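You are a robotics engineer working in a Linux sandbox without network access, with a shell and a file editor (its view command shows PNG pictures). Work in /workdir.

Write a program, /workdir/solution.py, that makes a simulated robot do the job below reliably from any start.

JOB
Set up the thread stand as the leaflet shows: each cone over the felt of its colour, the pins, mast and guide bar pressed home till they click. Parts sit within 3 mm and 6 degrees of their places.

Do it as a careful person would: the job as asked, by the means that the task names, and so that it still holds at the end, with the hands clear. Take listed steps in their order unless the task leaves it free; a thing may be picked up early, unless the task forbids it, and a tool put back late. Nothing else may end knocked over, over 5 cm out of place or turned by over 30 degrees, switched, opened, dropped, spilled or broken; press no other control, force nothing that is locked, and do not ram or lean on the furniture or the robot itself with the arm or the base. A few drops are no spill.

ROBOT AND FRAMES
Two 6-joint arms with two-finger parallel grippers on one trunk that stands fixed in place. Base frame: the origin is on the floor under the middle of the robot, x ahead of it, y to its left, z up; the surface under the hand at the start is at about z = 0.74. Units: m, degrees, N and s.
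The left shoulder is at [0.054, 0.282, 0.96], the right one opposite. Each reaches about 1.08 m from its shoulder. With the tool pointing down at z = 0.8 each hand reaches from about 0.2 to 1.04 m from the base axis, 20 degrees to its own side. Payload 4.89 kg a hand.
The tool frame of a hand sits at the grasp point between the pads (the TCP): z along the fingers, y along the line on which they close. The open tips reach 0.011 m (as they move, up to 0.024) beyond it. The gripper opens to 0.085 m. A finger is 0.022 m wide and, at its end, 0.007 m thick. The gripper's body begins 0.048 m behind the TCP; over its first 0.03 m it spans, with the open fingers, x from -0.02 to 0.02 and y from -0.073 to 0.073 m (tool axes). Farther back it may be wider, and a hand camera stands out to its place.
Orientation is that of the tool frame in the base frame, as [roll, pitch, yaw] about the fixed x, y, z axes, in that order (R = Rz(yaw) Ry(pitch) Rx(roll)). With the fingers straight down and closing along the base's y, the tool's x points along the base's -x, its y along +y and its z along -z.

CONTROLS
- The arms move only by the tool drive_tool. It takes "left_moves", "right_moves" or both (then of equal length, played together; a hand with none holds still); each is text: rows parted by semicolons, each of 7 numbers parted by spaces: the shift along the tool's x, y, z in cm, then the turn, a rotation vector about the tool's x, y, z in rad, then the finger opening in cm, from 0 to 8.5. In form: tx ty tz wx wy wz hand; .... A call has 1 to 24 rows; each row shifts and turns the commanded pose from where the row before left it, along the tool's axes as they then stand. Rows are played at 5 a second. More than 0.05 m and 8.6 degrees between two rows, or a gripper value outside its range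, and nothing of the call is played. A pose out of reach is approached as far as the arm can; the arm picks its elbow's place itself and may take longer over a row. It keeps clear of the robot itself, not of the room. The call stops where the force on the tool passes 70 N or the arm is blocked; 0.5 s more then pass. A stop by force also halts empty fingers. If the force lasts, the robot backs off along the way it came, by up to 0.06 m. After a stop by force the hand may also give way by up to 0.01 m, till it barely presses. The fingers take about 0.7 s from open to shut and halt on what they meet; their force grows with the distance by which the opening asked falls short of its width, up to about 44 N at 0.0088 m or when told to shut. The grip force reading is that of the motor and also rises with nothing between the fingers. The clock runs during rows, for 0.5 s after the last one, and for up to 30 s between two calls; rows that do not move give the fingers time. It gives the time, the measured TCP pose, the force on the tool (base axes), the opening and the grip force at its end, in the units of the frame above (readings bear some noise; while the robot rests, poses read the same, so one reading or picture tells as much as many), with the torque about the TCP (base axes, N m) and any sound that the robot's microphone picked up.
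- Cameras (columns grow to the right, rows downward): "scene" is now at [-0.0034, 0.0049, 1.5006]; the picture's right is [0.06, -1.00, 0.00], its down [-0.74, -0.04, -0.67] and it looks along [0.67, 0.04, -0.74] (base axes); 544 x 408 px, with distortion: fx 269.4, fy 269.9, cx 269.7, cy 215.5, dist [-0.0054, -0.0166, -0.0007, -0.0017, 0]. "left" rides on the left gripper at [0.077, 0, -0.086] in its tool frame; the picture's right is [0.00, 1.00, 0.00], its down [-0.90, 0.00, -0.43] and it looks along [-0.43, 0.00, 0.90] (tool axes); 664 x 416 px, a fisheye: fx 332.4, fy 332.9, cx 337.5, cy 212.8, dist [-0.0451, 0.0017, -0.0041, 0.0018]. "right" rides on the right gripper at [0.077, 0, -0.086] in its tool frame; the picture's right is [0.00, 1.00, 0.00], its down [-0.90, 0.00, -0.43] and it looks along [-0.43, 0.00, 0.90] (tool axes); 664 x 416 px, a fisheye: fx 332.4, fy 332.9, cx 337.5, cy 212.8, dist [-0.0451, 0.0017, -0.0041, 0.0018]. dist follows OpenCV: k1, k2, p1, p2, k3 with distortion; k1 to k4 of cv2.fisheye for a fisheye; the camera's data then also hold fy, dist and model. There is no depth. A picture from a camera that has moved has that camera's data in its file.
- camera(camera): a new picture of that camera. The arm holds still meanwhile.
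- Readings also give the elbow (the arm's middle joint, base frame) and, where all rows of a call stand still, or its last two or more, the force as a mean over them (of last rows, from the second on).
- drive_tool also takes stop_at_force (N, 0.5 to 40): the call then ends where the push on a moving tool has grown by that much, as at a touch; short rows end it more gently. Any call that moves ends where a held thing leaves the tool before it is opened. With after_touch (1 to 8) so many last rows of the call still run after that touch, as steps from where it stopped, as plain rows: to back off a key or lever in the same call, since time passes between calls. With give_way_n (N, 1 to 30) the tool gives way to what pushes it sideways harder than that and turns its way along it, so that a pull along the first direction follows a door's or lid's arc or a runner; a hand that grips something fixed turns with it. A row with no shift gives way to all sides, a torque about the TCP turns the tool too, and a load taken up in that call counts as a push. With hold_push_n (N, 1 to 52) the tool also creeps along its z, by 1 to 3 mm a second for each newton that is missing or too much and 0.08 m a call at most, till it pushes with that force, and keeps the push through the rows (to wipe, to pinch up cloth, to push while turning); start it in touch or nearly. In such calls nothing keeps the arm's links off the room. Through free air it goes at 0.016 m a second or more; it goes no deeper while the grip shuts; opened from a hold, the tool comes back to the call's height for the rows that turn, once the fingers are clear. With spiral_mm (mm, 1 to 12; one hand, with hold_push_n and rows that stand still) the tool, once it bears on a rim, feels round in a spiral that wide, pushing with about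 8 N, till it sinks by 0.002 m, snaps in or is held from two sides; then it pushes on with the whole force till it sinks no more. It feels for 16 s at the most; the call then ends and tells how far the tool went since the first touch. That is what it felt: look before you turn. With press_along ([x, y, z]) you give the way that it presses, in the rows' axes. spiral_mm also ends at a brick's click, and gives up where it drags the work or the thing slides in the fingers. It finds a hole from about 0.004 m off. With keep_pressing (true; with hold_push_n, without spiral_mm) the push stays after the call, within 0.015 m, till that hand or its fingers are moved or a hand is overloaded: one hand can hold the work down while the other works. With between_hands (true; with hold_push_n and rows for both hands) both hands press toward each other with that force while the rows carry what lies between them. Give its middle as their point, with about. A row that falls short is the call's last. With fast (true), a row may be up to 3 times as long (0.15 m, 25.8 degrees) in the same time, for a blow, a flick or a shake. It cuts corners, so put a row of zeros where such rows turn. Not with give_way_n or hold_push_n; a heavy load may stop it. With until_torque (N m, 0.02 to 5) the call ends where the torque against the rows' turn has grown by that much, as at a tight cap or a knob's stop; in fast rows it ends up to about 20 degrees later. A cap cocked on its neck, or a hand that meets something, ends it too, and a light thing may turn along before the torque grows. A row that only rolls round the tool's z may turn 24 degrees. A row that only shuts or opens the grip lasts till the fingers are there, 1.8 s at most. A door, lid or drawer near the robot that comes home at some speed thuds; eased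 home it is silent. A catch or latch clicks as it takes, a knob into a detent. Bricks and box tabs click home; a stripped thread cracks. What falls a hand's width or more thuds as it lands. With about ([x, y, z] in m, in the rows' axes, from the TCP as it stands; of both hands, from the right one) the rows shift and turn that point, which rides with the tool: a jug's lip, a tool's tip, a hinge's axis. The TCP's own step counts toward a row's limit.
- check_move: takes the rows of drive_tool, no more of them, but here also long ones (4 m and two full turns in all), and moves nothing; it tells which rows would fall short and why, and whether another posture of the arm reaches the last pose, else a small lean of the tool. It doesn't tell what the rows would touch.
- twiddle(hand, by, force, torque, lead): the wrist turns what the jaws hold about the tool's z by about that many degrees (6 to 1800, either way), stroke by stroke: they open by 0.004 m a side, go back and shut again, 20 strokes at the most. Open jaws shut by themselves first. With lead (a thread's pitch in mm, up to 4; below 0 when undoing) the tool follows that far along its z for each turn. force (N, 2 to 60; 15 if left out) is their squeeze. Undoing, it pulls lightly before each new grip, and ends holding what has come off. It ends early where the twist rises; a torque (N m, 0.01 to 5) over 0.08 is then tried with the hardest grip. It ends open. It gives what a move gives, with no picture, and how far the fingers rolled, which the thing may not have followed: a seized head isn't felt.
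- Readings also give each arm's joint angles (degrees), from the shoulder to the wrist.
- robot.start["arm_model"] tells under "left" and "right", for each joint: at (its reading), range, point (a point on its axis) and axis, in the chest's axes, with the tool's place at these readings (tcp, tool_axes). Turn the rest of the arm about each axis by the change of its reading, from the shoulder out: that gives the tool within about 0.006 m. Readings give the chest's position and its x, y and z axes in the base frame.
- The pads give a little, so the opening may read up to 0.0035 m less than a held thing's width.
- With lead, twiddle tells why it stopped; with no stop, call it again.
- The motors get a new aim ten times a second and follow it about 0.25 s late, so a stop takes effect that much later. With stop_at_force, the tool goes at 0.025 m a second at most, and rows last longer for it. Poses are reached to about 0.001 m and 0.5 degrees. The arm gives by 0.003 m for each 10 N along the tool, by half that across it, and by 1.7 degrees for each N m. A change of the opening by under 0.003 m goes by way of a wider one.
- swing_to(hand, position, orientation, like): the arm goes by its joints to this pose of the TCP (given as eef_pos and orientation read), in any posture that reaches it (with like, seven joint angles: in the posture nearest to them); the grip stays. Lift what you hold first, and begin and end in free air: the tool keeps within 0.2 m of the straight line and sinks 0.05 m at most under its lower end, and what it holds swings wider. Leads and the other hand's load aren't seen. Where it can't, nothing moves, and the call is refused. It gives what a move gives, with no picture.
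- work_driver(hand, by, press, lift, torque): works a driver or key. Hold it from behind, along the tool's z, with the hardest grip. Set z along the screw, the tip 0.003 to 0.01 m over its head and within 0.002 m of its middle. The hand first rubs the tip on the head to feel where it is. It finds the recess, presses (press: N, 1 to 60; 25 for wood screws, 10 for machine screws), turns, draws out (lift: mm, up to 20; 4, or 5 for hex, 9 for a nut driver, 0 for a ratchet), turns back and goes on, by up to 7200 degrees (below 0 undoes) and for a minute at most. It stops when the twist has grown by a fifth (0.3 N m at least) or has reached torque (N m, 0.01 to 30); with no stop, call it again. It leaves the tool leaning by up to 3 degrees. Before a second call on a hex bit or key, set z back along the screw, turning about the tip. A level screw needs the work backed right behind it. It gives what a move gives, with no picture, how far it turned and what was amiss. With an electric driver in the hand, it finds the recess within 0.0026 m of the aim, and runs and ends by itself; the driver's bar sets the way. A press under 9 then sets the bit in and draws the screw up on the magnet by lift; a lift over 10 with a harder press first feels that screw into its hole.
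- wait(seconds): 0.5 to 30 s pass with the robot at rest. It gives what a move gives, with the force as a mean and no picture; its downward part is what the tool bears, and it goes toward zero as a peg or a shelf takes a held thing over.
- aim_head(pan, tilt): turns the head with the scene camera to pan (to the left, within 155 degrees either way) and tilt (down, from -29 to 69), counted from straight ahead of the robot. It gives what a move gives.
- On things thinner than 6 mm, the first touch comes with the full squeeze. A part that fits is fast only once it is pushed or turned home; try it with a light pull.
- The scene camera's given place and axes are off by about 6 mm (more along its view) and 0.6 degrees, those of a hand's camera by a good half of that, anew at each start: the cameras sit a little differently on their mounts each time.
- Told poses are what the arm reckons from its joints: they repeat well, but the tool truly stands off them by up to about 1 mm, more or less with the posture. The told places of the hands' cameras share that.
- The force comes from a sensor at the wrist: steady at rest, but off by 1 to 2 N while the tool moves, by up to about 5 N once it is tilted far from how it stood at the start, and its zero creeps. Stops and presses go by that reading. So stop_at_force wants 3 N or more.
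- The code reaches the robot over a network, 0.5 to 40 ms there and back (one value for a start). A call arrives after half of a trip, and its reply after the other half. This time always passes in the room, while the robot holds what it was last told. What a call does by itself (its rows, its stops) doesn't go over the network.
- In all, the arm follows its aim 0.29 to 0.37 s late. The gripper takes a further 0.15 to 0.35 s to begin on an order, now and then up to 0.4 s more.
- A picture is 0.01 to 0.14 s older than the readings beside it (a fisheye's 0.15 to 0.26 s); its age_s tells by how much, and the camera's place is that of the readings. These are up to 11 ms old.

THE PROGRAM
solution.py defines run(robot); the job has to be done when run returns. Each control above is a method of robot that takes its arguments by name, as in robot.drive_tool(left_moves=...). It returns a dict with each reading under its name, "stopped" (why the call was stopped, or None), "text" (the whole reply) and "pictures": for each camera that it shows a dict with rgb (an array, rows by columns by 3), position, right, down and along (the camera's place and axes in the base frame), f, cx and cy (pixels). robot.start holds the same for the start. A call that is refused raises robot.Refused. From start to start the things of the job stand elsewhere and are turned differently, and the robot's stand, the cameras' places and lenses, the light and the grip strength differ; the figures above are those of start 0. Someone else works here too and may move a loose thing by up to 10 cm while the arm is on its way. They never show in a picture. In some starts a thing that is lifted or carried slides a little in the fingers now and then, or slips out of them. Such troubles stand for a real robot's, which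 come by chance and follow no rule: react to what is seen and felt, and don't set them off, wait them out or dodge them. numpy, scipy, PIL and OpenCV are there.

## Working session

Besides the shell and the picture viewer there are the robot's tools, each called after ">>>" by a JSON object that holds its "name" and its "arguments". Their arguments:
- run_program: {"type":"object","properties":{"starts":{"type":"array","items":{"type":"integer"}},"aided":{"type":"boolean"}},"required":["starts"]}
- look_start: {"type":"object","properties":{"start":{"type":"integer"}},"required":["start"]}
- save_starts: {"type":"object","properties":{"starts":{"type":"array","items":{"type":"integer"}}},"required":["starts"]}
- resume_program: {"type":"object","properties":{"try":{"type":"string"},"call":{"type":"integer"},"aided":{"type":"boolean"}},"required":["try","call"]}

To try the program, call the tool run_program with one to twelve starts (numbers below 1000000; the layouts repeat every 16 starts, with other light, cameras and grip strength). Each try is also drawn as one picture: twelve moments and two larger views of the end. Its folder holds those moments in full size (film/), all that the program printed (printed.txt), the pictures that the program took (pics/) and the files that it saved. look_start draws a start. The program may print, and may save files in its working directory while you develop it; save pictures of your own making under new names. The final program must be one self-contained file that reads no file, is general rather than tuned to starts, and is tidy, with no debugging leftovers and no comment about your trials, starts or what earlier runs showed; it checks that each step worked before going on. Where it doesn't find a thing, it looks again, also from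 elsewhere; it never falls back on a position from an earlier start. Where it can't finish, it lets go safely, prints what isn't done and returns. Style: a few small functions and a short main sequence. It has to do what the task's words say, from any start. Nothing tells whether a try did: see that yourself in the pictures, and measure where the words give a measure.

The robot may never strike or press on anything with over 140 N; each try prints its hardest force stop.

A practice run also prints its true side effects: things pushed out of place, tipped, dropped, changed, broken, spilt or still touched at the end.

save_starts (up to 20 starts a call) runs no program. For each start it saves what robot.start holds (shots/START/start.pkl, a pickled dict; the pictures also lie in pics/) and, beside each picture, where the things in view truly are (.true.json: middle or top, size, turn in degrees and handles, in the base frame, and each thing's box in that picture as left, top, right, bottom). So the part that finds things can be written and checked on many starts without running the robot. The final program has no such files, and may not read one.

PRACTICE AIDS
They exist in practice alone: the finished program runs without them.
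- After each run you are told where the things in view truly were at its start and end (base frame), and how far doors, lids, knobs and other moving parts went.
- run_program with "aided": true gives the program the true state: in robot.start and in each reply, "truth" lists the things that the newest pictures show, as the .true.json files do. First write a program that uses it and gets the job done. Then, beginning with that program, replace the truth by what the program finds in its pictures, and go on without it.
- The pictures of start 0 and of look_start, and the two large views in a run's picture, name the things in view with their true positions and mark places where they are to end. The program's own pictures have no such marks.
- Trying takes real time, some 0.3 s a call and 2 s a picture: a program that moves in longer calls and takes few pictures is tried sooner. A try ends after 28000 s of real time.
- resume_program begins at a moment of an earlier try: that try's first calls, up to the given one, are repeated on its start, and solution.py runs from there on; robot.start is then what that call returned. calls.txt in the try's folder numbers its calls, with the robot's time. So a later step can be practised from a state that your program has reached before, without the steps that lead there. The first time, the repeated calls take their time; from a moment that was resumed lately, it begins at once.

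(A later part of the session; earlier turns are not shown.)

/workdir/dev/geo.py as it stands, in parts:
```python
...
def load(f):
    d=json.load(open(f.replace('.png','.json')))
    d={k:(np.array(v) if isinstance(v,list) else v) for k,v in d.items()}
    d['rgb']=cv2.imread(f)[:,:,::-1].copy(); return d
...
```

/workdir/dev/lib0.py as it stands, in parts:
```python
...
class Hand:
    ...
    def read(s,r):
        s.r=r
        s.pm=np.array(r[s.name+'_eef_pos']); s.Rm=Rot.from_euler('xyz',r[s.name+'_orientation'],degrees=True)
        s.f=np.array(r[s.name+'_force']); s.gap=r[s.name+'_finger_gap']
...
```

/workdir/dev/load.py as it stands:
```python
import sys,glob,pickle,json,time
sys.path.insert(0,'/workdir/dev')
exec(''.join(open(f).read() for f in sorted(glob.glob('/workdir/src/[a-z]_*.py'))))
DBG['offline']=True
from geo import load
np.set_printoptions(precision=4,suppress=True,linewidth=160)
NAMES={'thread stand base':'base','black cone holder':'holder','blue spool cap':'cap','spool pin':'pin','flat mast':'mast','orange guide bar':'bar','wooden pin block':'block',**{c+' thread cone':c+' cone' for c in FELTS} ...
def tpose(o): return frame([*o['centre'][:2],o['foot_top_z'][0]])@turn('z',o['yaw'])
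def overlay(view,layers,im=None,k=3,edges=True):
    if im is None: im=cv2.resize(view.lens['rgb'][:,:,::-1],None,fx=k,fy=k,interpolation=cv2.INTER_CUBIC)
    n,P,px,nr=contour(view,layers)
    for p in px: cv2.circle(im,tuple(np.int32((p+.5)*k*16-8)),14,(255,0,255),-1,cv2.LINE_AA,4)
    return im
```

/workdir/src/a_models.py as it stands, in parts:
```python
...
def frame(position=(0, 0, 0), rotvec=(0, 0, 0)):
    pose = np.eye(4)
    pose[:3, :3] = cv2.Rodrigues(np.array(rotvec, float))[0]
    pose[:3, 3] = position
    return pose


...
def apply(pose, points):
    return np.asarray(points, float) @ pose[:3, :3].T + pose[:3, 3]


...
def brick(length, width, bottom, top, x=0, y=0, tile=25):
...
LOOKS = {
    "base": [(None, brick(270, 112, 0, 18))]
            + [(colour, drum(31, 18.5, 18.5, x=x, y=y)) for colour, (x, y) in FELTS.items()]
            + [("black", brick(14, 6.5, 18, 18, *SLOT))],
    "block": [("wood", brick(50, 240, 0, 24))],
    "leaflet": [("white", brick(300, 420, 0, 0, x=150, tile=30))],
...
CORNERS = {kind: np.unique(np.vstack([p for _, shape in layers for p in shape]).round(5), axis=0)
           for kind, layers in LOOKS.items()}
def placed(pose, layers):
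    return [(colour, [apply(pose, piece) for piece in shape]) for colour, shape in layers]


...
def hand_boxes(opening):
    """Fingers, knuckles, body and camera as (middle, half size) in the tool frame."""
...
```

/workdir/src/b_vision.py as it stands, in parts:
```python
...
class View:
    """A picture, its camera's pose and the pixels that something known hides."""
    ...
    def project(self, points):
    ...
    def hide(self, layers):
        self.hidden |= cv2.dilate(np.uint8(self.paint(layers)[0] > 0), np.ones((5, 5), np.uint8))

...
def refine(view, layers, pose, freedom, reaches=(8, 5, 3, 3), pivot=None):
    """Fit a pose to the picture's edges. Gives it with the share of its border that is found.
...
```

```bash
cd /workdir && grep -v -E "travel|survey|base base" runs/005_start0/log.txt | cut -c1-200 | sed -n '72,200p'
```

```text
[182 303s] aimed yellow cone gap 0.0405 F [-0.2  0.3 -0.8] off [-0.3 -0.8 92.1] 
[183 308s] lowered yellow cone gap 0.0405 F [0.1 0.5 1. ] off [-0.1 -0.7 -0.8] 
[187 312s] seated yellow cone 0.64 [0.6793 0.1445 0.7622] -88.7 err [ 0.4 -0.5 -1.8] yaw 39.3 tilt 1
[187 312s] plan green cone: right cost 0.7 lean 0 tip 0 roll 7
[190 316s] measured (0.81) green cone 0.90 [ 0.4541 -0.1129  0.7396] -0.0 err [ 0.1 -0.9 -0.4] yaw -33.0 tilt 0
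[193 321s] shut green cone gap 0.0417 F [-0.3  0.  -0.1] 
[198 328s] in hand 0.69 green cone gap 0.0417 F [-0.5 -0.2 -0.8] shift [-0.3 -0.5  0.6] rot [-0.   1.1 -0. ] err(tool) [-0.7 -1.5  1.7] prior err [ 0.3 -1.   1.1] tilt 0 vs 1.5 
[202 332s] aimed green cone gap 0.0417 F [-0.4 -0.5 -1.1] off [ 0.1  0.1 91.9] 
[203 337s] lowered green cone gap 0.0417 F [-0.3 -0.4  0.1] off [ 0.4  0.2 -1.5] 
[207 341s] seated green cone 0.63 [0.6805 0.0568 0.7619] -88.8 err [ 0.5 -0.3 -2.1] yaw 42.2 tilt 0
[207 341s] plan red cone: left cost 0.7 lean 0 tip 0 roll -6
[211 352s] measured (0.80) red cone 0.69 [0.5396 0.0881 0.7396] 0.0 err [ 1.6 -1.9 -0.4] yaw 0.0 tilt 0
[214 357s] shut red cone gap 0.0423 F [-0.4  0.4 -0.2] 
[219 363s] in hand 0.62 red cone gap 0.0423 F [ 0.   0.1 -0.5] shift [ 0.3 -0.   0.1] rot [-0.   1.1  0. ] err(tool) [-1.7 -0.5  0.9] prior err [-1.3 -0.5  0.8] tilt 0 vs 1.1 
[220 364s] aimed red cone gap 0.0423 F [ 0.   0.1 -0.3] off [ 0.   0.  92.4] 
[221 369s] lowered red cone gap 0.0423 F [-0.3 -0.2 -0.4] off [-0.3  0.2 -4. ] 
[225 373s] seated red cone 0.69 [ 0.6827 -0.0307  0.7601] -89.3 err [ 0.8 -1.8 -0.9] yaw -75.3 tilt 0
[225 373s] plan cap: right cost 0.3 lean 0 tip 0 roll -3
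[229 385s] measured (0.94) cap 1.00 [ 0.7889 -0.3181  0.7401] 0.0 err [-0.1 -1.1  0.1] yaw 66.0 tilt 0
[232 389s] shut cap gap 0.0168 F [-0.5 -0.1 -0.2] 
[237 397s] in hand 0.97 cap gap 0.0168 F [-0.3  0.1 -0.4] shift [ 0.5 -0.1 -0.6] rot [ 0.  -0.2 -0. ] err(tool) [ 0.2 -0.5 -0.4] prior err [-0.3 -0.5  0.2] tilt 0 vs 0.2 
[238 398s] aimed cap gap 0.0168 F [-0.2 -0.3  0.1] off [-0.2 -0.1 23.7] 
[239 400s] lowered cap gap 0.0168 F [-0.1  0.1  1. ] off [0.1 0.1 0.3] 
[243 404s] seated cap 0.98 [0.6793 0.1449 0.8318] -88.8 err [ 0.3 -1.1 -0.2] yaw -23.8 tilt 0
[243 404s] plan cap: right cost 0.3 lean 0 tip 0 roll -5
[246 410s] measured (0.93) cap 0.97 [ 0.6894 -0.3416  0.7401] 0.0 err [-0.6 -0.6  0.1] yaw -16.0 tilt 0
[249 414s] shut cap gap 0.0172 F [-0.2 -0.2  0.4] 
[254 422s] in hand 0.75 cap gap 0.0172 F [ 0.1  0.  -0.3] shift [ 0.3 -0.6 -0.6] rot [ 0. -0. -0.] err(tool) [-0.1 -0.3 -0.7] prior err [-0.5  0.3 -0.1] tilt 0 vs 0.4 
[258 426s] aimed cap gap 0.0172 F [ 0.  -0.4 -0.5] off [ 0.4 -0.5 23.8] 
[259 428s] lowered cap gap 0.0172 F [-0.3 -0.2  1.1] off [ 0.4 -0.1  0.2] 
[263 431s] seated cap 0.96 [0.6812 0.0568 0.8321] -88.8 err [ 0.2 -1.3  0.1] yaw 73.2 tilt 0
[263 431s] plan cap: right cost 0.2 lean 0 tip 0 roll -4
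[266 436s] measured (0.95) cap 1.00 [ 0.7937 -0.1347  0.7401] 0.0 err [-0.3 -0.7  0.1] yaw -12.0 tilt 0
[269 440s] shut cap gap 0.018 F [-0.5  0.2  0.2] 
[274 445s] in hand 0.62 cap gap 0.018 F [ 0.  -0.3 -0.6] shift [-0.4 -0.3 -0.4] rot [ 0.  -0.1  0. ] err(tool) [-0.3 -0.2 -0.5] prior err [ 0.   0.1 -0.1] tilt 1 vs 0.5 
[278 449s] aimed cap gap 0.018 F [-0.8  0.1 -0.2] off [-0.  -0.  23.8] 
[279 451s] lowered cap gap 0.018 F [-0.1  0.   0.5] off [ 0.8  0.1 -2.7] 
[283 455s] seated cap 0.97 [ 0.682  -0.0312  0.8305] -88.9 err [-0.  -1.2  1.5] yaw -85.9 tilt 0
[283 455s] plan mast: left cost 1.3 lean 0 tip 0 roll 12
[287 466s] measured (0.60) block 0.73 [0.7536 0.2835 0.74  ] -104.0 err [ 0.6 -1.5  0. ] yaw 0.0 tilt 0
[287 466s] plan mast: left cost 1.3 lean 0 tip 0 roll 12
[290 469s] measured (0.61) block 0.30 [0.7914 0.274  0.74  ] -104.1 err [ 38.4 -11.    0. ] yaw -0.1 tilt 0
[290 469s] TROUBLE mast the mast is not where it was
[290 469s] plan mast: left cost 1.3 lean 0 tip 0 roll 12
[293 472s] measured (0.61) block 0.31 [0.7907 0.2743 0.74  ] -104.1 err [ 37.7 -10.7   0. ] yaw -0.1 tilt 0
[293 472s] TROUBLE mast the mast is not where it was
[293 472s] plan mast: left cost 1.3 lean 0 tip 0 roll 12
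[296 474s] measured (0.61) block 0.31 [0.7909 0.2742 0.74  ] -104.1 err [ 37.9 -10.8   0. ] yaw -0.1 tilt 0
[296 474s] TROUBLE mast the mast is not where it was
[296 474s] plan bar: right cost 1.9 lean 0 tip 0 roll -39
[301 487s] measured (0.47) bar 0.68 [0.833  0.0146 0.7406] 61.4 err [ 0.  -0.4  0.6] yaw 0.4 tilt 0
[304 498s] shut bar gap 0.018 F [-0.4 -0.3 -0.3] 
[309 505s] in hand 0.60 bar gap 0.018 F [-0.9 -0.2 -0.7] shift [ 0.2 -0.1  0.3] rot [ 0.  -0.4 -0.1] err(tool) [ 1.1 -0.  -1.3] prior err [ 0.9  0.1 -1.6] tilt 0 vs 0.7 
[313 509s] aimed bar gap 0.018 F [-0.4 -0.1 -1.1] off [ 0.2  0.2 16. ] 
[314 512s] lowered bar gap 0.018 F [-0.5 -0.1  0.1] off [ 0.5  0.3 -8.4] 
[315 514s] pressed bar gap 0.018 F [-0.4 -0.4 -0.4] off [  0.4   0.2 -56.4] 
[316 516s] pressed bar gap 0.018 F [-0.2 -0.4 -0.1] off [   0.5    0.2 -104.6] 
[316 516s] TROUBLE bar the bar did not click
[320 520s] truth [('base', [0.695, 0.058, 0.749], 0), ('holder', [0.681, 0.058, 0.778], 0), ('yellow cone', [0.68, 0.145, 0.798], 0), ('cap', [0.681, 0.058, 0.839], 0), ('holder', [0.679, 0.146, 0.778
[324 528s] TROUBLE bar the bar is not to be seen
[325 528s] TROUBLE bar the bar is not to be seen
[326 528s] truth [('base', [0.695, 0.058, 0.749], 0), ('holder', [0.68, 0.058, 0.779], 1), ('yellow cone', [0.68, 0.145, 0.798], 0), ('cap', [0.68, 0.058, 0.84], 1), ('holder', [0.679, 0.146, 0.778], 
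```

View /workdir/runs/005_start0/film.png

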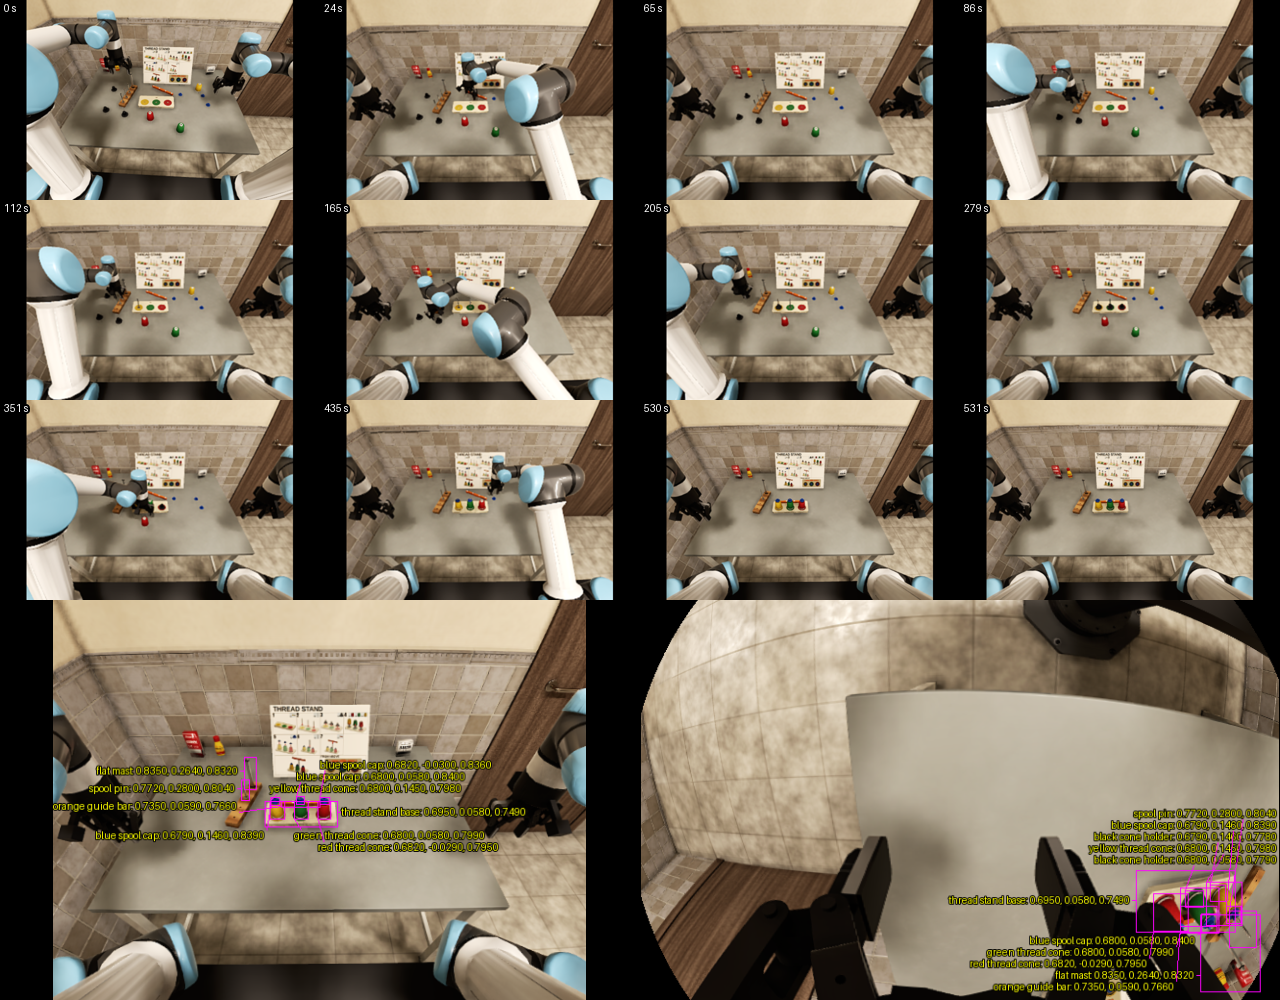

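```bash
cd /workdir && grep -v -E "travel|survey|base base|truth" runs/005_start1/log.txt | cut -c1-190 | grep -E "calib|pin|mast|bar|block|TROUBLE|drive"
```

```text
[4 6s] block ends [0.04 0.15]
[16 30s] calibration right [ 3.94 -1.29 -4.84] [-0.16 -0.1  -0.44] [0.27 0.51 0.81]
[16 30s] calibrated base 1.00 [0.6467 0.0901 0.74  ] 24.4 err [-1.3  1.   0.3] yaw 0.4 tilt 0
[29 54s] calibration left [ 2.1  -0.16 -3.7 ] [-0.13  0.19  0.05] [0.24 0.44 0.77]
[29 54s] calibrated base 1.00 [0.6463 0.0887 0.74  ] 23.6 err [-1.7 -0.4  0.3] yaw -0.4 tilt 0
[31 59s] block ends [0.03 0.16]
[31 59s] plan pin: left cost 0.4 lean 0 tip 0 roll -3
[34 68s] measured (0.47) block 0.76 [0.8237 0.3235 0.7403] -82.6 err [-1.3 -2.5  0.3] yaw -0.6 tilt 0
[37 74s] shut pin gap 0.0081 F [-0.2  0.6  0.3] 
[42 81s] in hand 0.92 pin gap 0.0081 F [0.2 0.4 0.2] shift [-2.4 -1.3 -0.5] rot [ 0.1 -1.   0. ] err(tool) [-1.  -1.7 -1. ] prior err [ 0.5 -0.5 -0.5] tilt 0 vs 1.0 
[46 85s] aimed pin gap 0.0081 F [-0.2  0.   0.3] off [-0.7  0.3 15.7] 
[47 86s] lowered pin gap 0.0081 F [ 1.1 -0.8 -3.2] off [ 0.1 -0.1  5.2] 
[48 88s]   drive left [0.574 0.04  0.836] gap 0.0081 heard snap |  
[48 88s] pressed pin gap 0.0081 F [-3.2  2.1 24.9] off [ 0.7 -0.9 -1.1] snap
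[52 93s] seated pin 0.92 [0.5722 0.0391 0.7466] 23.6 err [-1.8 -1.   0.1] yaw -2.4 tilt 1
[52 93s] plan pin: left cost 0.4 lean 0 tip 0 roll -5
[55 97s] measured (0.63) block 0.88 [0.8235 0.3237 0.7405] -82.5 err [-1.5 -2.3  0.5] yaw -0.5 tilt 0
[58 104s] shut pin gap 0.0081 F [ 0.  -0.2  0.5] snap
[63 110s] in hand 0.94 pin gap 0.0081 F [-0.1  0.2  0.3] shift [-3.1 -0.4 -0.5] rot [ 0.  -1.3 -0. ] err(tool) [-1.5 -1.8 -0.7] prior err [ 0.4 -1.4 -0.2] tilt 0 vs 1.3 snap
[66 113s] aimed pin gap 0.0081 F [0.2 0.1 0. ] off [-0.2  0.3 16.6] 
[67 114s] lowered pin gap 0.0081 F [ 0.1 -0.7  1.6] off [ 0.   0.2 11.8] 
[71 118s] aimed pin gap 0.0081 F [ 0.2 -0.2 -0.3] off [ 1.4  0.8 16.4] 
[72 119s] lowered pin gap 0.0081 F [ 0.5 -0.3  1.3] off [ 1.4  0.8 11.7] 
[74 120s] aimed pin gap 0.0081 F [ 0.2 -0.3 -0.3] off [ 0.4  1.7 16.6] 
[75 122s] lowered pin gap 0.0081 F [-0.2 -0.8  1.3] off [ 0.3  1.7 11.8] 
[79 125s] aimed pin gap 0.0081 F [0.  0.2 0.1] off [-1.5  0.5 16.2] 
[80 126s] lowered pin gap 0.0081 F [ 0.3 -0.3  0.7] off [-1.   0.3 11.6] 
[83 129s] aimed pin gap 0.0081 F [-0.2  0.   0. ] off [-1.2 -0.4 15.7] 
[84 130s] lowered pin gap 0.0081 F [-0.1 -0.4  1.5] off [-0.8 -0.5 11.7] 
[88 133s] aimed pin gap 0.0081 F [ 0.  -0.3 -0.3] off [ 0.  -1.7 15.7] 
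[89 135s] lowered pin gap 0.0081 F [ 0.7 -0.2 -2.6] off [ 0.3 -1.6  6.5] 
[90 137s]   drive left [0.654 0.074 0.835] gap 0.0081 heard snap |  
[90 137s] pressed pin gap 0.0081 F [-2.8  2.1 25.6] off [ 1.3 -2.4 -0.7] snap
[94 141s] seated pin 1.00 [0.6528 0.0739 0.7466] 23.6 err [-1.3 -2.2  0.1] yaw -2.4 tilt 1
[94 141s] plan pin: left cost 0.6 lean 0 tip 0 roll -5
[97 146s] measured (0.69) block 0.94 [0.8241 0.3243 0.7402] -82.4 err [-0.9 -1.7  0.2] yaw -0.4 tilt 0
[100 152s] shut pin gap 0.0081 F [0.  0.3 0.4] snap
[105 159s] in hand 0.88 pin gap 0.0081 F [-0.1  0.2  0.3] shift [-1.7 -1.1 -0.4] rot [ 0.  -0.7 -0. ] err(tool) [-1.4 -1.4 -1.2] prior err [-0.3 -0.3 -0.8] tilt 0 vs 0.9 snap
[109 163s] aimed pin gap 0.0081 F [-0.2 -0.3 -0.2] off [ 0.1  0.4 15.7] 
[110 164s] lowered pin gap 0.0081 F [-0.1 -0.4 -2.6] off [0.1 0.4 7. ] 
[111 166s]   drive left [0.734 0.111 0.835] gap 0.0081 heard snap |  
[111 166s] pressed pin gap 0.0081 F [-3.5  0.3 23.3] off [ 0.9 -0.7 -0.3] snap
[115 171s] seated pin 1.00 [0.733  0.1102 0.7467] 23.5 err [-1.  -1.9  0.2] yaw -2.5 tilt 1
[292 443s] plan mast: left cost 1.5 lean 0 tip 0 roll -4
[296 454s] measured (0.78) block 0.64 [0.8509 0.3284 0.7401] -82.5 err [25.9  2.4  0.1] yaw -0.5 tilt 0
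[296 454s] plan mast: left cost 2.0 lean 0 tip 0 roll -4
[299 457s] measured (0.81) block 0.63 [0.838  0.327  0.7401] -82.5 err [13.   1.   0.1] yaw -0.5 tilt 0
[299 457s] plan mast: left cost 1.5 lean 0 tip 0 roll -4
[302 460s] measured (0.79) block 0.64 [0.8486 0.3283 0.7402] -82.5 err [23.6  2.3  0.2] yaw -0.5 tilt 0
[305 466s] shut mast gap 0.0 F [-0.3 -0.7  0.3] 
[307 468s] TROUBLE mast the fingers did not get the mast
[307 468s] plan mast: left cost 1.7 lean 0 tip 0 roll -4
[310 471s] measured (0.81) block 0.64 [0.8392 0.327  0.7401] -82.4 err [14.2  1.   0.1] yaw -0.4 tilt 0
[313 477s] shut mast gap 0.0147 F [-0.4 -0.5  0.5] 
[318 484s] in hand 0.07 mast gap 0.0147 F [-0.2 -0.4 -0.1] shift [ 0. -0.  0.] rot [ 0.  0. -0.] err(tool) [-14.6  -1.6   0.3] prior err [-14.6  -1.5   0.2] tilt 0 vs 0.3 
[319 485s] aimed mast gap 0.0147 F [-0.3 -0.2 -0.2] off [ 0.3  0.1 16. ] 
[320 486s] lowered mast gap 0.0147 F [ 0.1 -0.5  1. ] off [ 0.4 -0.1 11. ] 
[323 489s] aimed mast gap 0.0147 F [ 0.1 -0.7 -0.3] off [ 1.8  0.1 16.2] 
[324 490s] lowered mast gap 0.0147 F [ 0.  -1.   1.3] off [ 2.  -0.1 11.2] 
[328 493s] aimed mast gap 0.0147 F [-0.5 -0.4  0. ] off [ 0.2  2.1 15.7] 
[329 494s] lowered mast gap 0.0147 F [-0.3 -0.2  0.6] off [ 0.6  2.  11.2] 
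[333 498s] aimed mast gap 0.0147 F [-0.3 -0.2 -0.2] off [-0.7  1.1 15.6] 
[334 499s] lowered mast gap 0.0147 F [-0.1 -0.4  0.6] off [-0.3  1.  11.1] 
[338 502s] aimed mast gap 0.0147 F [ 0.  -0.2 -0.1] off [-0.4 -1.  15.6] 
[339 504s] lowered mast gap 0.0147 F [-0.4 -0.2  0.8] off [-0.5 -0.9 11.3] 
[343 507s] aimed mast gap 0.0147 F [-0.2 -0.5 -0.2] off [-0.8 -1.  15.9] 
[344 508s] lowered mast gap 0.0147 F [-0.5 -0.3  0.6] off [-0.4 -1.1 11.1] 
[346 510s] aimed mast gap 0.0147 F [-0.2  0.1 -0.1] off [ 0.5 -1.1 15.8] 
[347 511s] lowered mast gap 0.0147 F [-0.4 -0.7  0.6] off [ 1.  -1.  11.2] 
[351 515s] aimed mast gap 0.0147 F [-0.3 -0.5 -0.3] off [ 1.9 -1.1 15.4] 
[352 516s] lowered mast gap 0.0147 F [-0.4 -0.2  0.9] off [ 2.2 -1.4 11.3] 
[356 519s] aimed mast gap 0.0147 F [-0.5 -0.4 -0.5] off [ 3.6  2.3 15.8] 
[357 520s] lowered mast gap 0.0147 F [-0.2 -0.6  0.4] off [ 2.8  2.2 11.3] 
[358 521s] aimed mast gap 0.0147 F [-0.5 -0.3  0.2] off [ 1.9  2.8 15.4] 
[359 522s] lowered mast gap 0.0147 F [-0.1 -0.5  1.2] off [ 2.5  2.7 11.2] 
[363 526s] aimed mast gap 0.0147 F [-0.2 -0.4 -0.1] off [ 0.   3.2 15.9] 
[364 527s] lowered mast gap 0.0147 F [-0.3 -0.5  1.6] off [ 0.3  3.  11.2] 
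[365 528s] aimed mast gap 0.0147 F [-0.1 -0.3 -0.2] off [-2.2  1.8 15.6] 
[366 529s] lowered mast gap 0.0147 F [-0.5 -0.4  0.9] off [-2.   1.6 11.4] 
[368 531s] aimed mast gap 0.0147 F [ 0.1 -0.1 -0.4] off [-1.8  2.2 16.1] 
[369 532s] lowered mast gap 0.0147 F [ 0.1 -0.2  1.4] off [-2.9  2.  11.2] 
[373 536s] aimed mast gap 0.0147 F [-0.2 -0.3 -0.2] off [-2.6  0.4 16.2] 
[374 537s] lowered mast gap 0.0147 F [-0.3 -0.2  1. ] off [-2.7  0.6 11.1] 
[378 540s] aimed mast gap 0.0147 F [-0.4 -0.3 -0.5] off [-2.3 -1.1 15.8] 
[379 541s] lowered mast gap 0.0147 F [-0.2 -0.5  0.8] off [-2.2 -1.  11.2] 
[380 542s] aimed mast gap 0.0147 F [-0.3 -0.2 -0.6] off [-2.5 -3.  16.2] 
[381 543s] lowered mast gap 0.0147 F [-0.3 -0.5  1.1] off [-1.8 -3.1 11.4] 
[383 545s] aimed mast gap 0.0147 F [-0.4 -0.3 -0.6] off [ 0.2 -2.  16.6] 
[384 546s] lowered mast gap 0.0147 F [-0.3 -0.1  1.2] off [ 0.9 -2.  11.1] 
[387 549s] aimed mast gap 0.0147 F [-0.2 -0.4 -0.6] off [ 1.8 -3.2 15.6] 
[388 550s] lowered mast gap 0.0147 F [-0.2 -0.2  0.7] off [ 1.9 -3.1 11.4] 
[389 551s] aimed mast gap 0.0147 F [-0.4 -0.3 -0.5] off [ 1.8 -1.2 15.9] 
[390 552s] lowered mast gap 0.0147 F [-0.4 -0.4  0.9] off [ 2.3 -0.9 11.2] 
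[390 552s] TROUBLE mast the mast does not go in
[397 562s] TROUBLE mast the mast is not to be seen
[397 562s] plan bar: left cost 3.3 lean 0 tip 8 roll -43
[401 570s] measured (0.64) bar 0.66 [0.9276 0.1137 0.7406] 32.6 err [-1.4 -2.3  0.6] yaw -0.4 tilt 0
[404 578s] shut bar gap 0.0189 F [-0.3 -0.1  0.8] 
[409 585s] in hand 0.60 bar gap 0.0189 F [-0.8 -0.3 -0.3] shift [ 1.2 -0.7  1.3] rot [-0.   1.1  0.5] err(tool) [ 2.4 -1.3 -2.9] prior err [ 1.3 -0.6 -4.3] tilt 7 vs 1.2 
[413 588s] aimed bar gap 0.0189 F [ 0.  -0.6 -0.5] off [ 0.8 -0.2 15.3] 
[414 590s] lowered bar gap 0.0189 F [-0.5 -0.5 -0.2] off [ 0.5 -0.1 -8.3] 
[415 592s] pressed bar gap 0.0189 F [-0.2 -0.2 -0.2] off [  0.7   0.1 -56.3] 
[416 594s] pressed bar gap 0.0189 F [-0.3  0.  -0.4] off [  -0.2   -0.3 -103.7] 
[416 594s] TROUBLE bar the bar did not click
[423 605s] TROUBLE bar no hand can take the bar to its place
[424 605s] TROUBLE bar no hand can take the bar to its place
```

```bash
cd /workdir && grep -v -E "travel|survey|base base|truth" runs/005_start2/log.txt | cut -c1-190 | grep -E "calib|pin|mast|bar|block|TROUBLE|drive" | awk 'NR<=42 || NR>66'
```

```text
[4 7s] block ends [0.   0.13]
[16 30s] calibration right [-1.88 -2.23  3.19] [-0.27 -0.11 -0.31] [0.18 0.34 0.72]
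[16 30s] calibrated base 1.00 [0.5892 0.0331 0.74  ] -2.3 err [-0.8  2.1  0.2] yaw 0.7 tilt 0
[29 55s] calibration left [ 6.01 -0.61  2.37] [-0.21  0.25  0.85] [0.23 0.43 0.77]
[29 55s] calibrated base 1.00 [0.5901 0.0331 0.74  ] -3.3 err [0.1 2.1 0.3] yaw -0.3 tilt 0
[31 60s] block ends [0.   0.12]
[31 60s] plan pin: right cost 0.5 lean 0 tip 0 roll 3
[34 70s] measured (0.42) block 0.44 [0.66   0.1762 0.74  ] -86.2 err [10.   2.2 -0. ] yaw -0.2 tilt 0
[37 76s] shut pin gap 0.008 F [ 0.3 -0.2 -0.2] 
[42 83s] in hand 0.00 pin gap 0.008 F [-0.3 -0.7 -0.1] shift [0. 0. 0.] rot [-0. -0.  0.] err(tool) [-11.6  -0.1   1. ] prior err [-11.6  -0.1   1. ] tilt 1 vs 0.3 
[45 86s] aimed pin gap 0.008 F [ 0.1 -0.5 -0.5] off [ 0.5 -0.4 15.1] 
[46 87s] lowered pin gap 0.008 F [1.4 0.3 1. ] off [ 0.  -0.4 10.7] 
[49 90s] aimed pin gap 0.008 F [ 0.5 -0.8 -0.6] off [ 1.7 -0.3 15.9] 
[50 91s] lowered pin gap 0.008 F [ 0.2 -0.5  1.5] off [ 1.6 -0.4 10.4] 
[54 94s] aimed pin gap 0.008 F [ 0.6  0.  -0.6] off [ 0.6  1.2 16.3] 
[55 96s] lowered pin gap 0.008 F [0.5 0.  1.3] off [ 1.1  1.3 10.7] 
[59 99s] aimed pin gap 0.008 F [ 0.4 -0.1 -0.5] off [-1.   1.6 16. ] 
[60 100s] lowered pin gap 0.008 F [ 0.5 -0.7  1.2] off [-1.1  1.1 10.7] 
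[63 103s] aimed pin gap 0.008 F [-0.8  0.2 -0.2] off [-1.   0.  16.1] 
[64 104s] lowered pin gap 0.008 F [0.1 0.3 0.6] off [-1.1  0.1 10.8] 
[65 105s] aimed pin gap 0.008 F [-0.2 -0.7 -0.5] off [-0.3 -0.8 16.2] 
[66 106s] lowered pin gap 0.008 F [-0.1 -1.2  0.8] off [ 0.1 -1.  10.8] 
[67 107s] aimed pin gap 0.008 F [ 0.5  0.  -0.7] off [ 0.1 -1.4 15.9] 
[68 108s] lowered pin gap 0.008 F [ 0.3 -0.3  1. ] off [-0.2 -1.4 10.7] 
[71 111s] aimed pin gap 0.008 F [ 0.1 -0.4 -0.4] off [ 2.5  0.5 16.8] 
[72 112s] lowered pin gap 0.008 F [ 0.5 -0.8  1.1] off [ 2.5  0.4 10.8] 
[73 113s] aimed pin gap 0.008 F [-0.6  0.2 -1.3] off [ 2.5  1.6 15.6] 
[74 114s] lowered pin gap 0.008 F [0.5 0.  0.8] off [ 2.4  1.4 10.6] 
[78 118s] aimed pin gap 0.008 F [ 0.2 -0.9 -0.8] off [ 1.5  2.4 15.7] 
[79 119s] lowered pin gap 0.008 F [0.3 0.3 0.3] off [ 1.3  2.6 10.6] 
[83 123s] aimed pin gap 0.008 F [ 0.  -0.5 -0.8] off [-0.5  2.4 15.7] 
[84 124s] lowered pin gap 0.008 F [ 0.7 -0.6  0.8] off [-0.5  2.4 10.7] 
[85 125s] aimed pin gap 0.008 F [ 0.5  0.2 -1. ] off [-1.7  2.3 15.9] 
[86 126s] lowered pin gap 0.008 F [0.5 0.  1.2] off [-1.6  2.4 10.7] 
[87 127s] aimed pin gap 0.008 F [ 0.  -0.7 -0.5] off [-2.7  1.3 15.9] 
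[88 128s] lowered pin gap 0.008 F [0.4 0.1 0.7] off [-3.   1.3 10.8] 
[92 132s] aimed pin gap 0.008 F [ 1.1 -1.2  0. ] off [-2.8 -0.2 16.7] 
[93 133s] lowered pin gap 0.008 F [0.7 0.2 1.5] off [-3.  -0.6 10.5] 
[97 137s] aimed pin gap 0.008 F [ 0.4  0.  -1.1] off [-1.8 -1.7 16.7] 
[98 138s] lowered pin gap 0.008 F [ 0.8 -0.1  0.5] off [-1.6 -1.4 10.7] 
[100 140s] aimed pin gap 0.008 F [ 0.3 -0.5 -0.1] off [-1.2 -2.7 15.2] 
[101 141s] lowered pin gap 0.008 F [0.2 0.4 1.3] off [-1.4 -2.6 10.8] 
[154 217s] shut pin gap 0.0 F [ 0.1 -0.1  0. ] 
[156 220s] TROUBLE pin the fingers did not get the pin
[156 220s] plan pin: left cost 0.8 lean 0 tip 0 roll -14
[159 222s] measured (0.68) block 0.72 [0.6813 0.1755 0.7403] -85.6 err [30.3  4.5  0.3] yaw -0.6 tilt 0
[162 229s] shut pin gap 0.0 F [0.  0.7 0.2] 
[164 231s] TROUBLE pin the fingers did not get the pin
[164 231s] plan pin: left cost 0.8 lean 0 tip 0 roll -14
[167 234s] measured (0.68) block 0.72 [0.6814 0.1756 0.7402] -85.6 err [30.4  4.6  0.2] yaw -0.6 tilt 0
[170 240s] shut pin gap 0.0 F [0.  0.1 0.2] 
[172 243s] TROUBLE pin the fingers did not get the pin
[172 243s] plan pin: left cost 0.8 lean 0 tip 0 roll -14
[175 245s] measured (0.68) block 0.72 [0.6811 0.1755 0.7402] -85.6 err [30.1  4.5  0.2] yaw -0.6 tilt 0
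[178 252s] shut pin gap 0.0 F [0.3 0.  0.3] 
[180 254s] TROUBLE pin the fingers did not get the pin
[180 254s] plan pin: left cost 0.8 lean 0 tip 0 roll -14
[183 257s] measured (0.68) block 0.73 [0.6813 0.1754 0.7402] -85.6 err [30.3  4.4  0.2] yaw -0.6 tilt 0
[186 263s] shut pin gap 0.0 F [0.4 0.3 0. ] 
[188 266s] TROUBLE pin the fingers did not get the pin
[205 304s]   drive left [0.492 0.023 0.806] gap 0.0232 heard None |  [-0.0091, 0.0024, 0.0005]
[237 353s]   drive left [0.694 0.307 0.91 ] gap 0.0 heard thud | stopped in row 12 (left hand): the held thing left the tool; the commanded pose is now the measured one 
[237 353s] TROUBLE holder stopped in row 12 (left hand): the held thing left the tool; the commanded pose is now the measured one
[379 566s] plan mast: left cost 1.7 lean 0 tip 0 roll -13
[383 576s] measured (0.80) block 0.97 [0.6511 0.1741 0.74  ] -85.7 err [0.1 3.1 0. ] yaw -0.7 tilt 0
[383 576s] plan mast: left cost 1.7 lean 0 tip 0 roll -13
[386 580s] measured (0.78) block 0.60 [0.6779 0.1759 0.7401] -85.6 err [26.9  4.9  0.1] yaw -0.6 tilt 0
[386 580s] plan mast: left cost 1.7 lean 0 tip 0 roll -13
[389 583s] measured (0.79) block 0.61 [0.6635 0.1749 0.7401] -85.7 err [12.5  3.9  0.1] yaw -0.7 tilt 0
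[389 583s] plan mast: left cost 1.7 lean 0 tip 0 roll -13
[392 586s] measured (0.79) block 0.61 [0.6663 0.175  0.7401] -85.6 err [15.3  4.   0.1] yaw -0.6 tilt 0
[397 594s] shut mast gap 0.0148 F [0.1 0.  0.7] 
[402 602s] in hand 0.10 mast gap 0.0148 F [-0.4  0.2  0.1] shift [-0.5 -0.1 -0.1] rot [ 0.  -0.2  0. ] err(tool) [-16.1   0.2   0.5] prior err [-15.8   0.3   0.6] tilt 1 vs 0.1 
[403 604s] aimed mast gap 0.0148 F [-0.3 -0.1  0.1] off [ 0.3 -0.6 16.5] 
[404 605s] lowered mast gap 0.0148 F [ 0.1 -0.6  1.3] off [ 0.9 -0.6 11.4] 
[405 606s] aimed mast gap 0.0148 F [-0.2  0.1 -0.6] off [ 0.9 -0.6 16. ] 
[406 607s] lowered mast gap 0.0148 F [0.2 0.  0.9] off [ 0.6 -0.5 11.2] 
[407 608s] aimed mast gap 0.0148 F [-0.3  0.  -0.5] off [ 0.6  1.7 16.4] 
[408 609s] lowered mast gap 0.0148 F [ 0.2 -0.3  1.1] off [ 0.9  1.9 11.3] 
[409 610s] aimed mast gap 0.0148 F [ 0.   0.1 -0.6] off [-1.2  1.8 15.2] 
[410 611s] lowered mast gap 0.0148 F [-0.1  0.   1.8] off [-1.3  1.8 11.1] 
[413 614s] aimed mast gap 0.0148 F [0.2 0.2 0.1] off [-0.9 -0.  16. ] 
[414 615s] lowered mast gap 0.0148 F [0.3 0.  1.3] off [-0.4  0.2 11.2] 
[415 616s] aimed mast gap 0.0148 F [ 0.1 -0.3 -0.2] off [-1.2 -1.2 16.4] 
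[416 617s] lowered mast gap 0.0148 F [ 0.4 -0.1  1.2] off [-1.2 -1.2 11.3] 
[420 621s] aimed mast gap 0.0148 F [-0.2 -0.1  0.1] off [ 0.7 -1.1 16.7] 
[421 622s] lowered mast gap 0.0148 F [ 0.4 -0.1  0.9] off [ 0.8 -1.3 11.3] 
[422 623s] aimed mast gap 0.0148 F [-0.6  0.  -0.2] off [ 2.   0.  15.9] 
[423 624s] lowered mast gap 0.0148 F [-0.3  0.1  1.2] off [ 1.8  0.  11.3] 
[427 627s] aimed mast gap 0.0148 F [ 0.  -0.5 -0.2] off [ 2.7  2.3 15.9] 
[428 629s] lowered mast gap 0.0148 F [-0.1 -0.1  2.2] off [ 2.9  2.6 -0.8] 
[429 631s] pressed mast gap 0.0148 F [-1.9  0.5 24.3] off [ 4.8  2.4 -1. ] 
[430 634s] pressed mast gap 0.0148 F [-2.6  0.  34.3] off [ 6.8  2.4 -1.1] 
[430 634s] TROUBLE mast the mast did not click
[436 645s] TROUBLE mast the left hand did not get to its place
[437 645s] TROUBLE mast the mast is not to be seen
[437 645s] plan bar: left cost 3.4 lean 0 tip 8 roll -83
[441 653s] measured (0.48) bar 0.78 [0.9484 0.1706 0.7408] 74.4 err [0.4 1.6 0.8] yaw -0.6 tilt 0
[444 662s] shut bar gap 0.0188 F [-0.2  0.   1. ] 
[447 665s]   drive left [0.945 0.172 0.806] gap 0.0 heard None | stopped in row 1 (left hand): the held thing left the tool; the commanded pose is now the measured one 
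[447 665s] TROUBLE bar stopped in row 1 (left hand): the held thing left the tool; the commanded pose is now the measured one
[455 677s] plan bar: left cost 2.7 lean 0 tip 0 roll -83
[459 686s] measured (0.38) bar 0.33 [0.876  0.2069 0.74  ] 73.4 err [-3.  -6.1 -1. ] yaw -0.6 tilt 90
[459 686s] TROUBLE bar the bar is not where it was
[462 696s] plan bar: left cost 1.8 lean 0 tip 0 roll -77
[465 703s] unseen bar 0.27 [0.8803 0.2166 0.74  ] 72.0 err [ 1.3  3.6 -1. ] yaw -2.0 tilt 90
[465 703s] TROUBLE bar the bar is not where it was
```

```bash
cd /workdir && ls runs/005_start1/pics | head -20; ls runs/005_start1/; cat >> dev/load.py <<'E'
from PIL import Image
def views(run):
    V=pickle.load(open(f'/workdir/runs/{run}/views.pkl','rb')); out={}
    for v in V:
        v['run']=run; out[v['n']]=v
    return out
def getview(v):
    f=glob.glob(f"/workdir/runs/{v['run']}/pics/{v['n']:03d}_{v['cam']}.*g")[0]
    view=View(dict(v['lens'],rgb=np.array(Image.open(f).convert('RGB')))); view.pose=v['cam_pose']
    if v['cam']!='scene': hide_fingers(view,v['pose'],v['gap'])
    return view
def hide_fingers(view,pose,gap):
    boxes = hand_boxes(gap)
    fingers = [piece + middle for middle, half in boxes[[0, 3, 4, 5, 6, 7, 8]]
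               for piece in brick(*half[:2] * 2000, -half[2] * 1000, half[2] * 1000)]
    view.hide(placed(pose, [(None, fingers)]))
E
python3 - <<'E'
exec(open('/workdir/dev/load.py').read())
V=views('005_start1'); print([(n,v['cam'],v['kind']) for n,v in V.items()][:22])
E
```

```text
000_left.json
000_left.png
000_right.json
000_right.png
000_scene.json
000_scene.png
005_scene.json
005_scene.png
009_right.json
009_right.png
013_right.json
013_right.png
017_right.json
017_right.png
020_right.json
020_right.png
025_left.json
025_left.png
029_left.json
029_left.png
calls.txt
film
film.png
log.txt
pics
printed.txt
solution.py
views.pkl
[(4, 'scene', None), (7, 'right', None), (10, 'right', None), (13, 'right', None), (16, 'right', None), (20, 'left', None), (23, 'left', None), (26, 'left', None), (29, 'left', None), (31, 'scene', None), (34, 'left', None), (42, 'left', 'pin'), (52, 'left', None), (55, 'left', None), (63, 'left', 'pin'), (94, 'left', None), (97, 'left', None), (105, 'left', 'pin'), (115, 'left', None), (118, 'left', None), (126, 'left', 'holder'), (132, 'left', None)]
```

```bash
cd /workdir && head -12 runs/005_start1/calls.txt; python3 - <<'E'
s=open('dev/load.py').read()
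s=s.replace("""    for v in V:
        v['run']=run; out[v['n']]=v
""","""    files=sorted((f for f in glob.glob(f'/workdir/runs/{run}/pics/*.png') if not f.split('/')[-1].startswith('000_')),key=lambda f:int(f.split('/')[-1].split('_')[0]))
    for v,f in zip(V,files):
        assert v['cam'] in f.split('/')[-1]
        v['run']=run; v['file']=f; out[v['n']]=v
""").replace("""    f=glob.glob(f"/workdir/runs/{v['run']}/pics/{v['n']:03d}_{v['cam']}.*g")[0]
""","    f=v['file']\n")
s+='''
def grid(ims,out,cols):
    h=max(i.shape[0] for i in ims); w=max(i.shape[1] for i in ims)
    ims=[np.pad(i,((0,h-i.shape[0]),(0,w-i.shape[1]),(0,0))) for i in ims]
    while len(ims)%cols: ims.append(np.zeros_like(ims[0]))
    cv2.imwrite(out,np.vstack([np.hstack(ims[i:i+cols]) for i in range(0,len(ims),cols)]))
'''
open('dev/load.py','w').write(s)
E
python3 - <<'E'
exec(open('/workdir/dev/load.py').read())
V=views('005_start1')
ims=[]
for n in (34,63,296,318):
    view=getview(V[n]); im=view.lens['rgb'][:,:,::-1].copy()
    cs,_=cv2.findContours(view.hidden,cv2.RETR_LIST,cv2.CHAIN_APPROX_NONE); cv2.drawContours(im,cs,-1,(0,255,255),1)
    ims.append(im)
grid(ims,'/tmp/a.png',2)
E
```

```text
1 1.1 s aim_head
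2 3.2 s drive_tool
3 5.5 s drive_tool
4 5.5 s camera
5 14.2 s drive_tool
6 15.2 s wait
7 15.2 s camera
8 19.3 s drive_tool
9 20.3 s wait
10 20.3 s camera
11 23.9 s drive_tool
12 24.9 s wait
```

View /tmp/a.png

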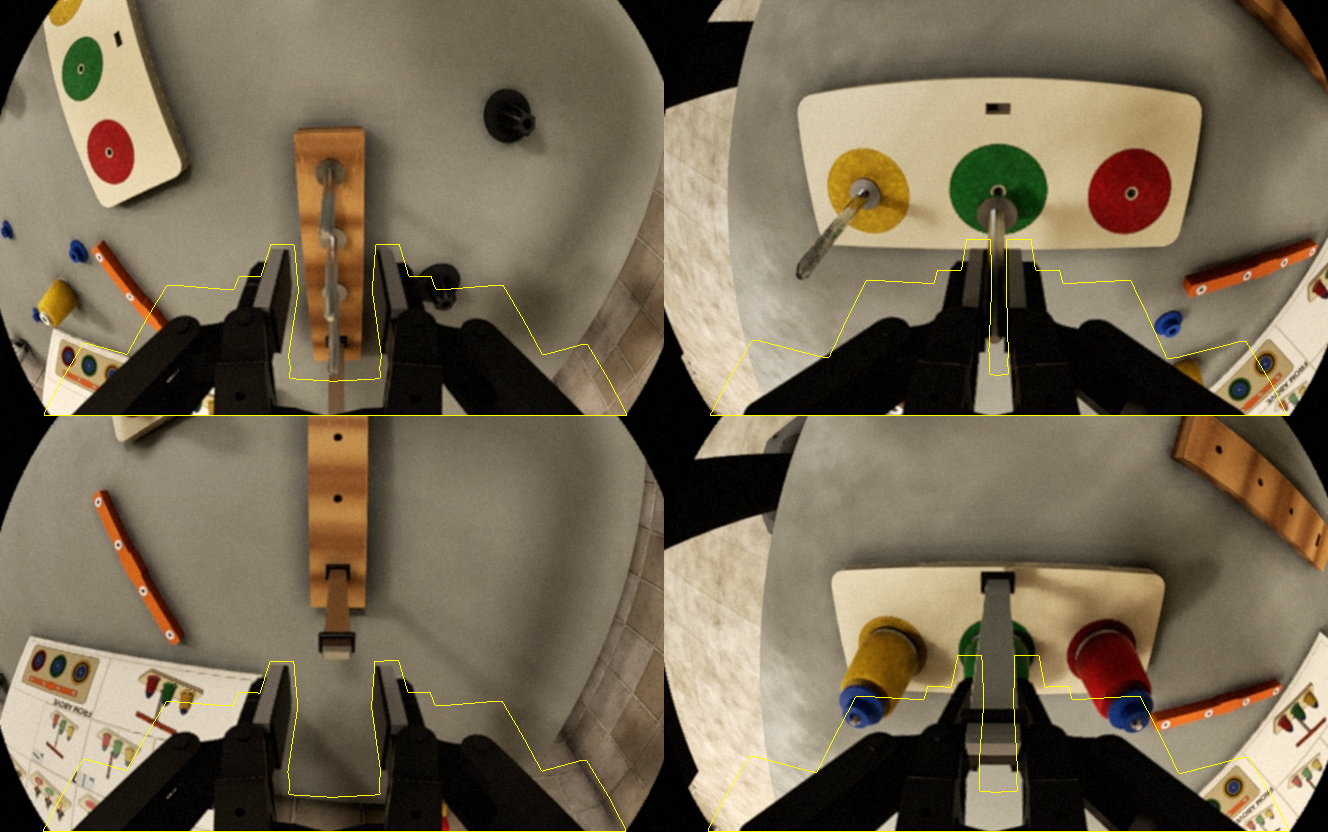

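```bash
cd /workdir && cat > /tmp/t.py <<'E'
exec(open('/workdir/dev/load.py').read())
ims=[]
for run,ns in (('005_start1',(42,63,105)),('005_start0',(48,67)),('005_start2',(42,))):
  V=views(run)
  for n in ns:
    v=V[n]; view=getview(v)
    pose,share=refine(view,LOOKS['pin'],v['pose']@v['grip'],(1,0.5,1,0.1,1,0.3),(10,6,3,3),v['pose']@frame((0,0,0.012)))
    k=5
    im=overlay(view,placed(pose,LOOKS['pin']),k=k)
    for p in view.project(apply(pose,CORNERS['pin'])): cv2.circle(im,tuple(np.int32((p+.5)*k)),1,(0,255,255),-1)
    ims.append(im[160*k:270*k,290*k:380*k])
grid(ims,'/tmp/a.png',3)
E
python3 /tmp/t.py
```

```text
(no output)
```

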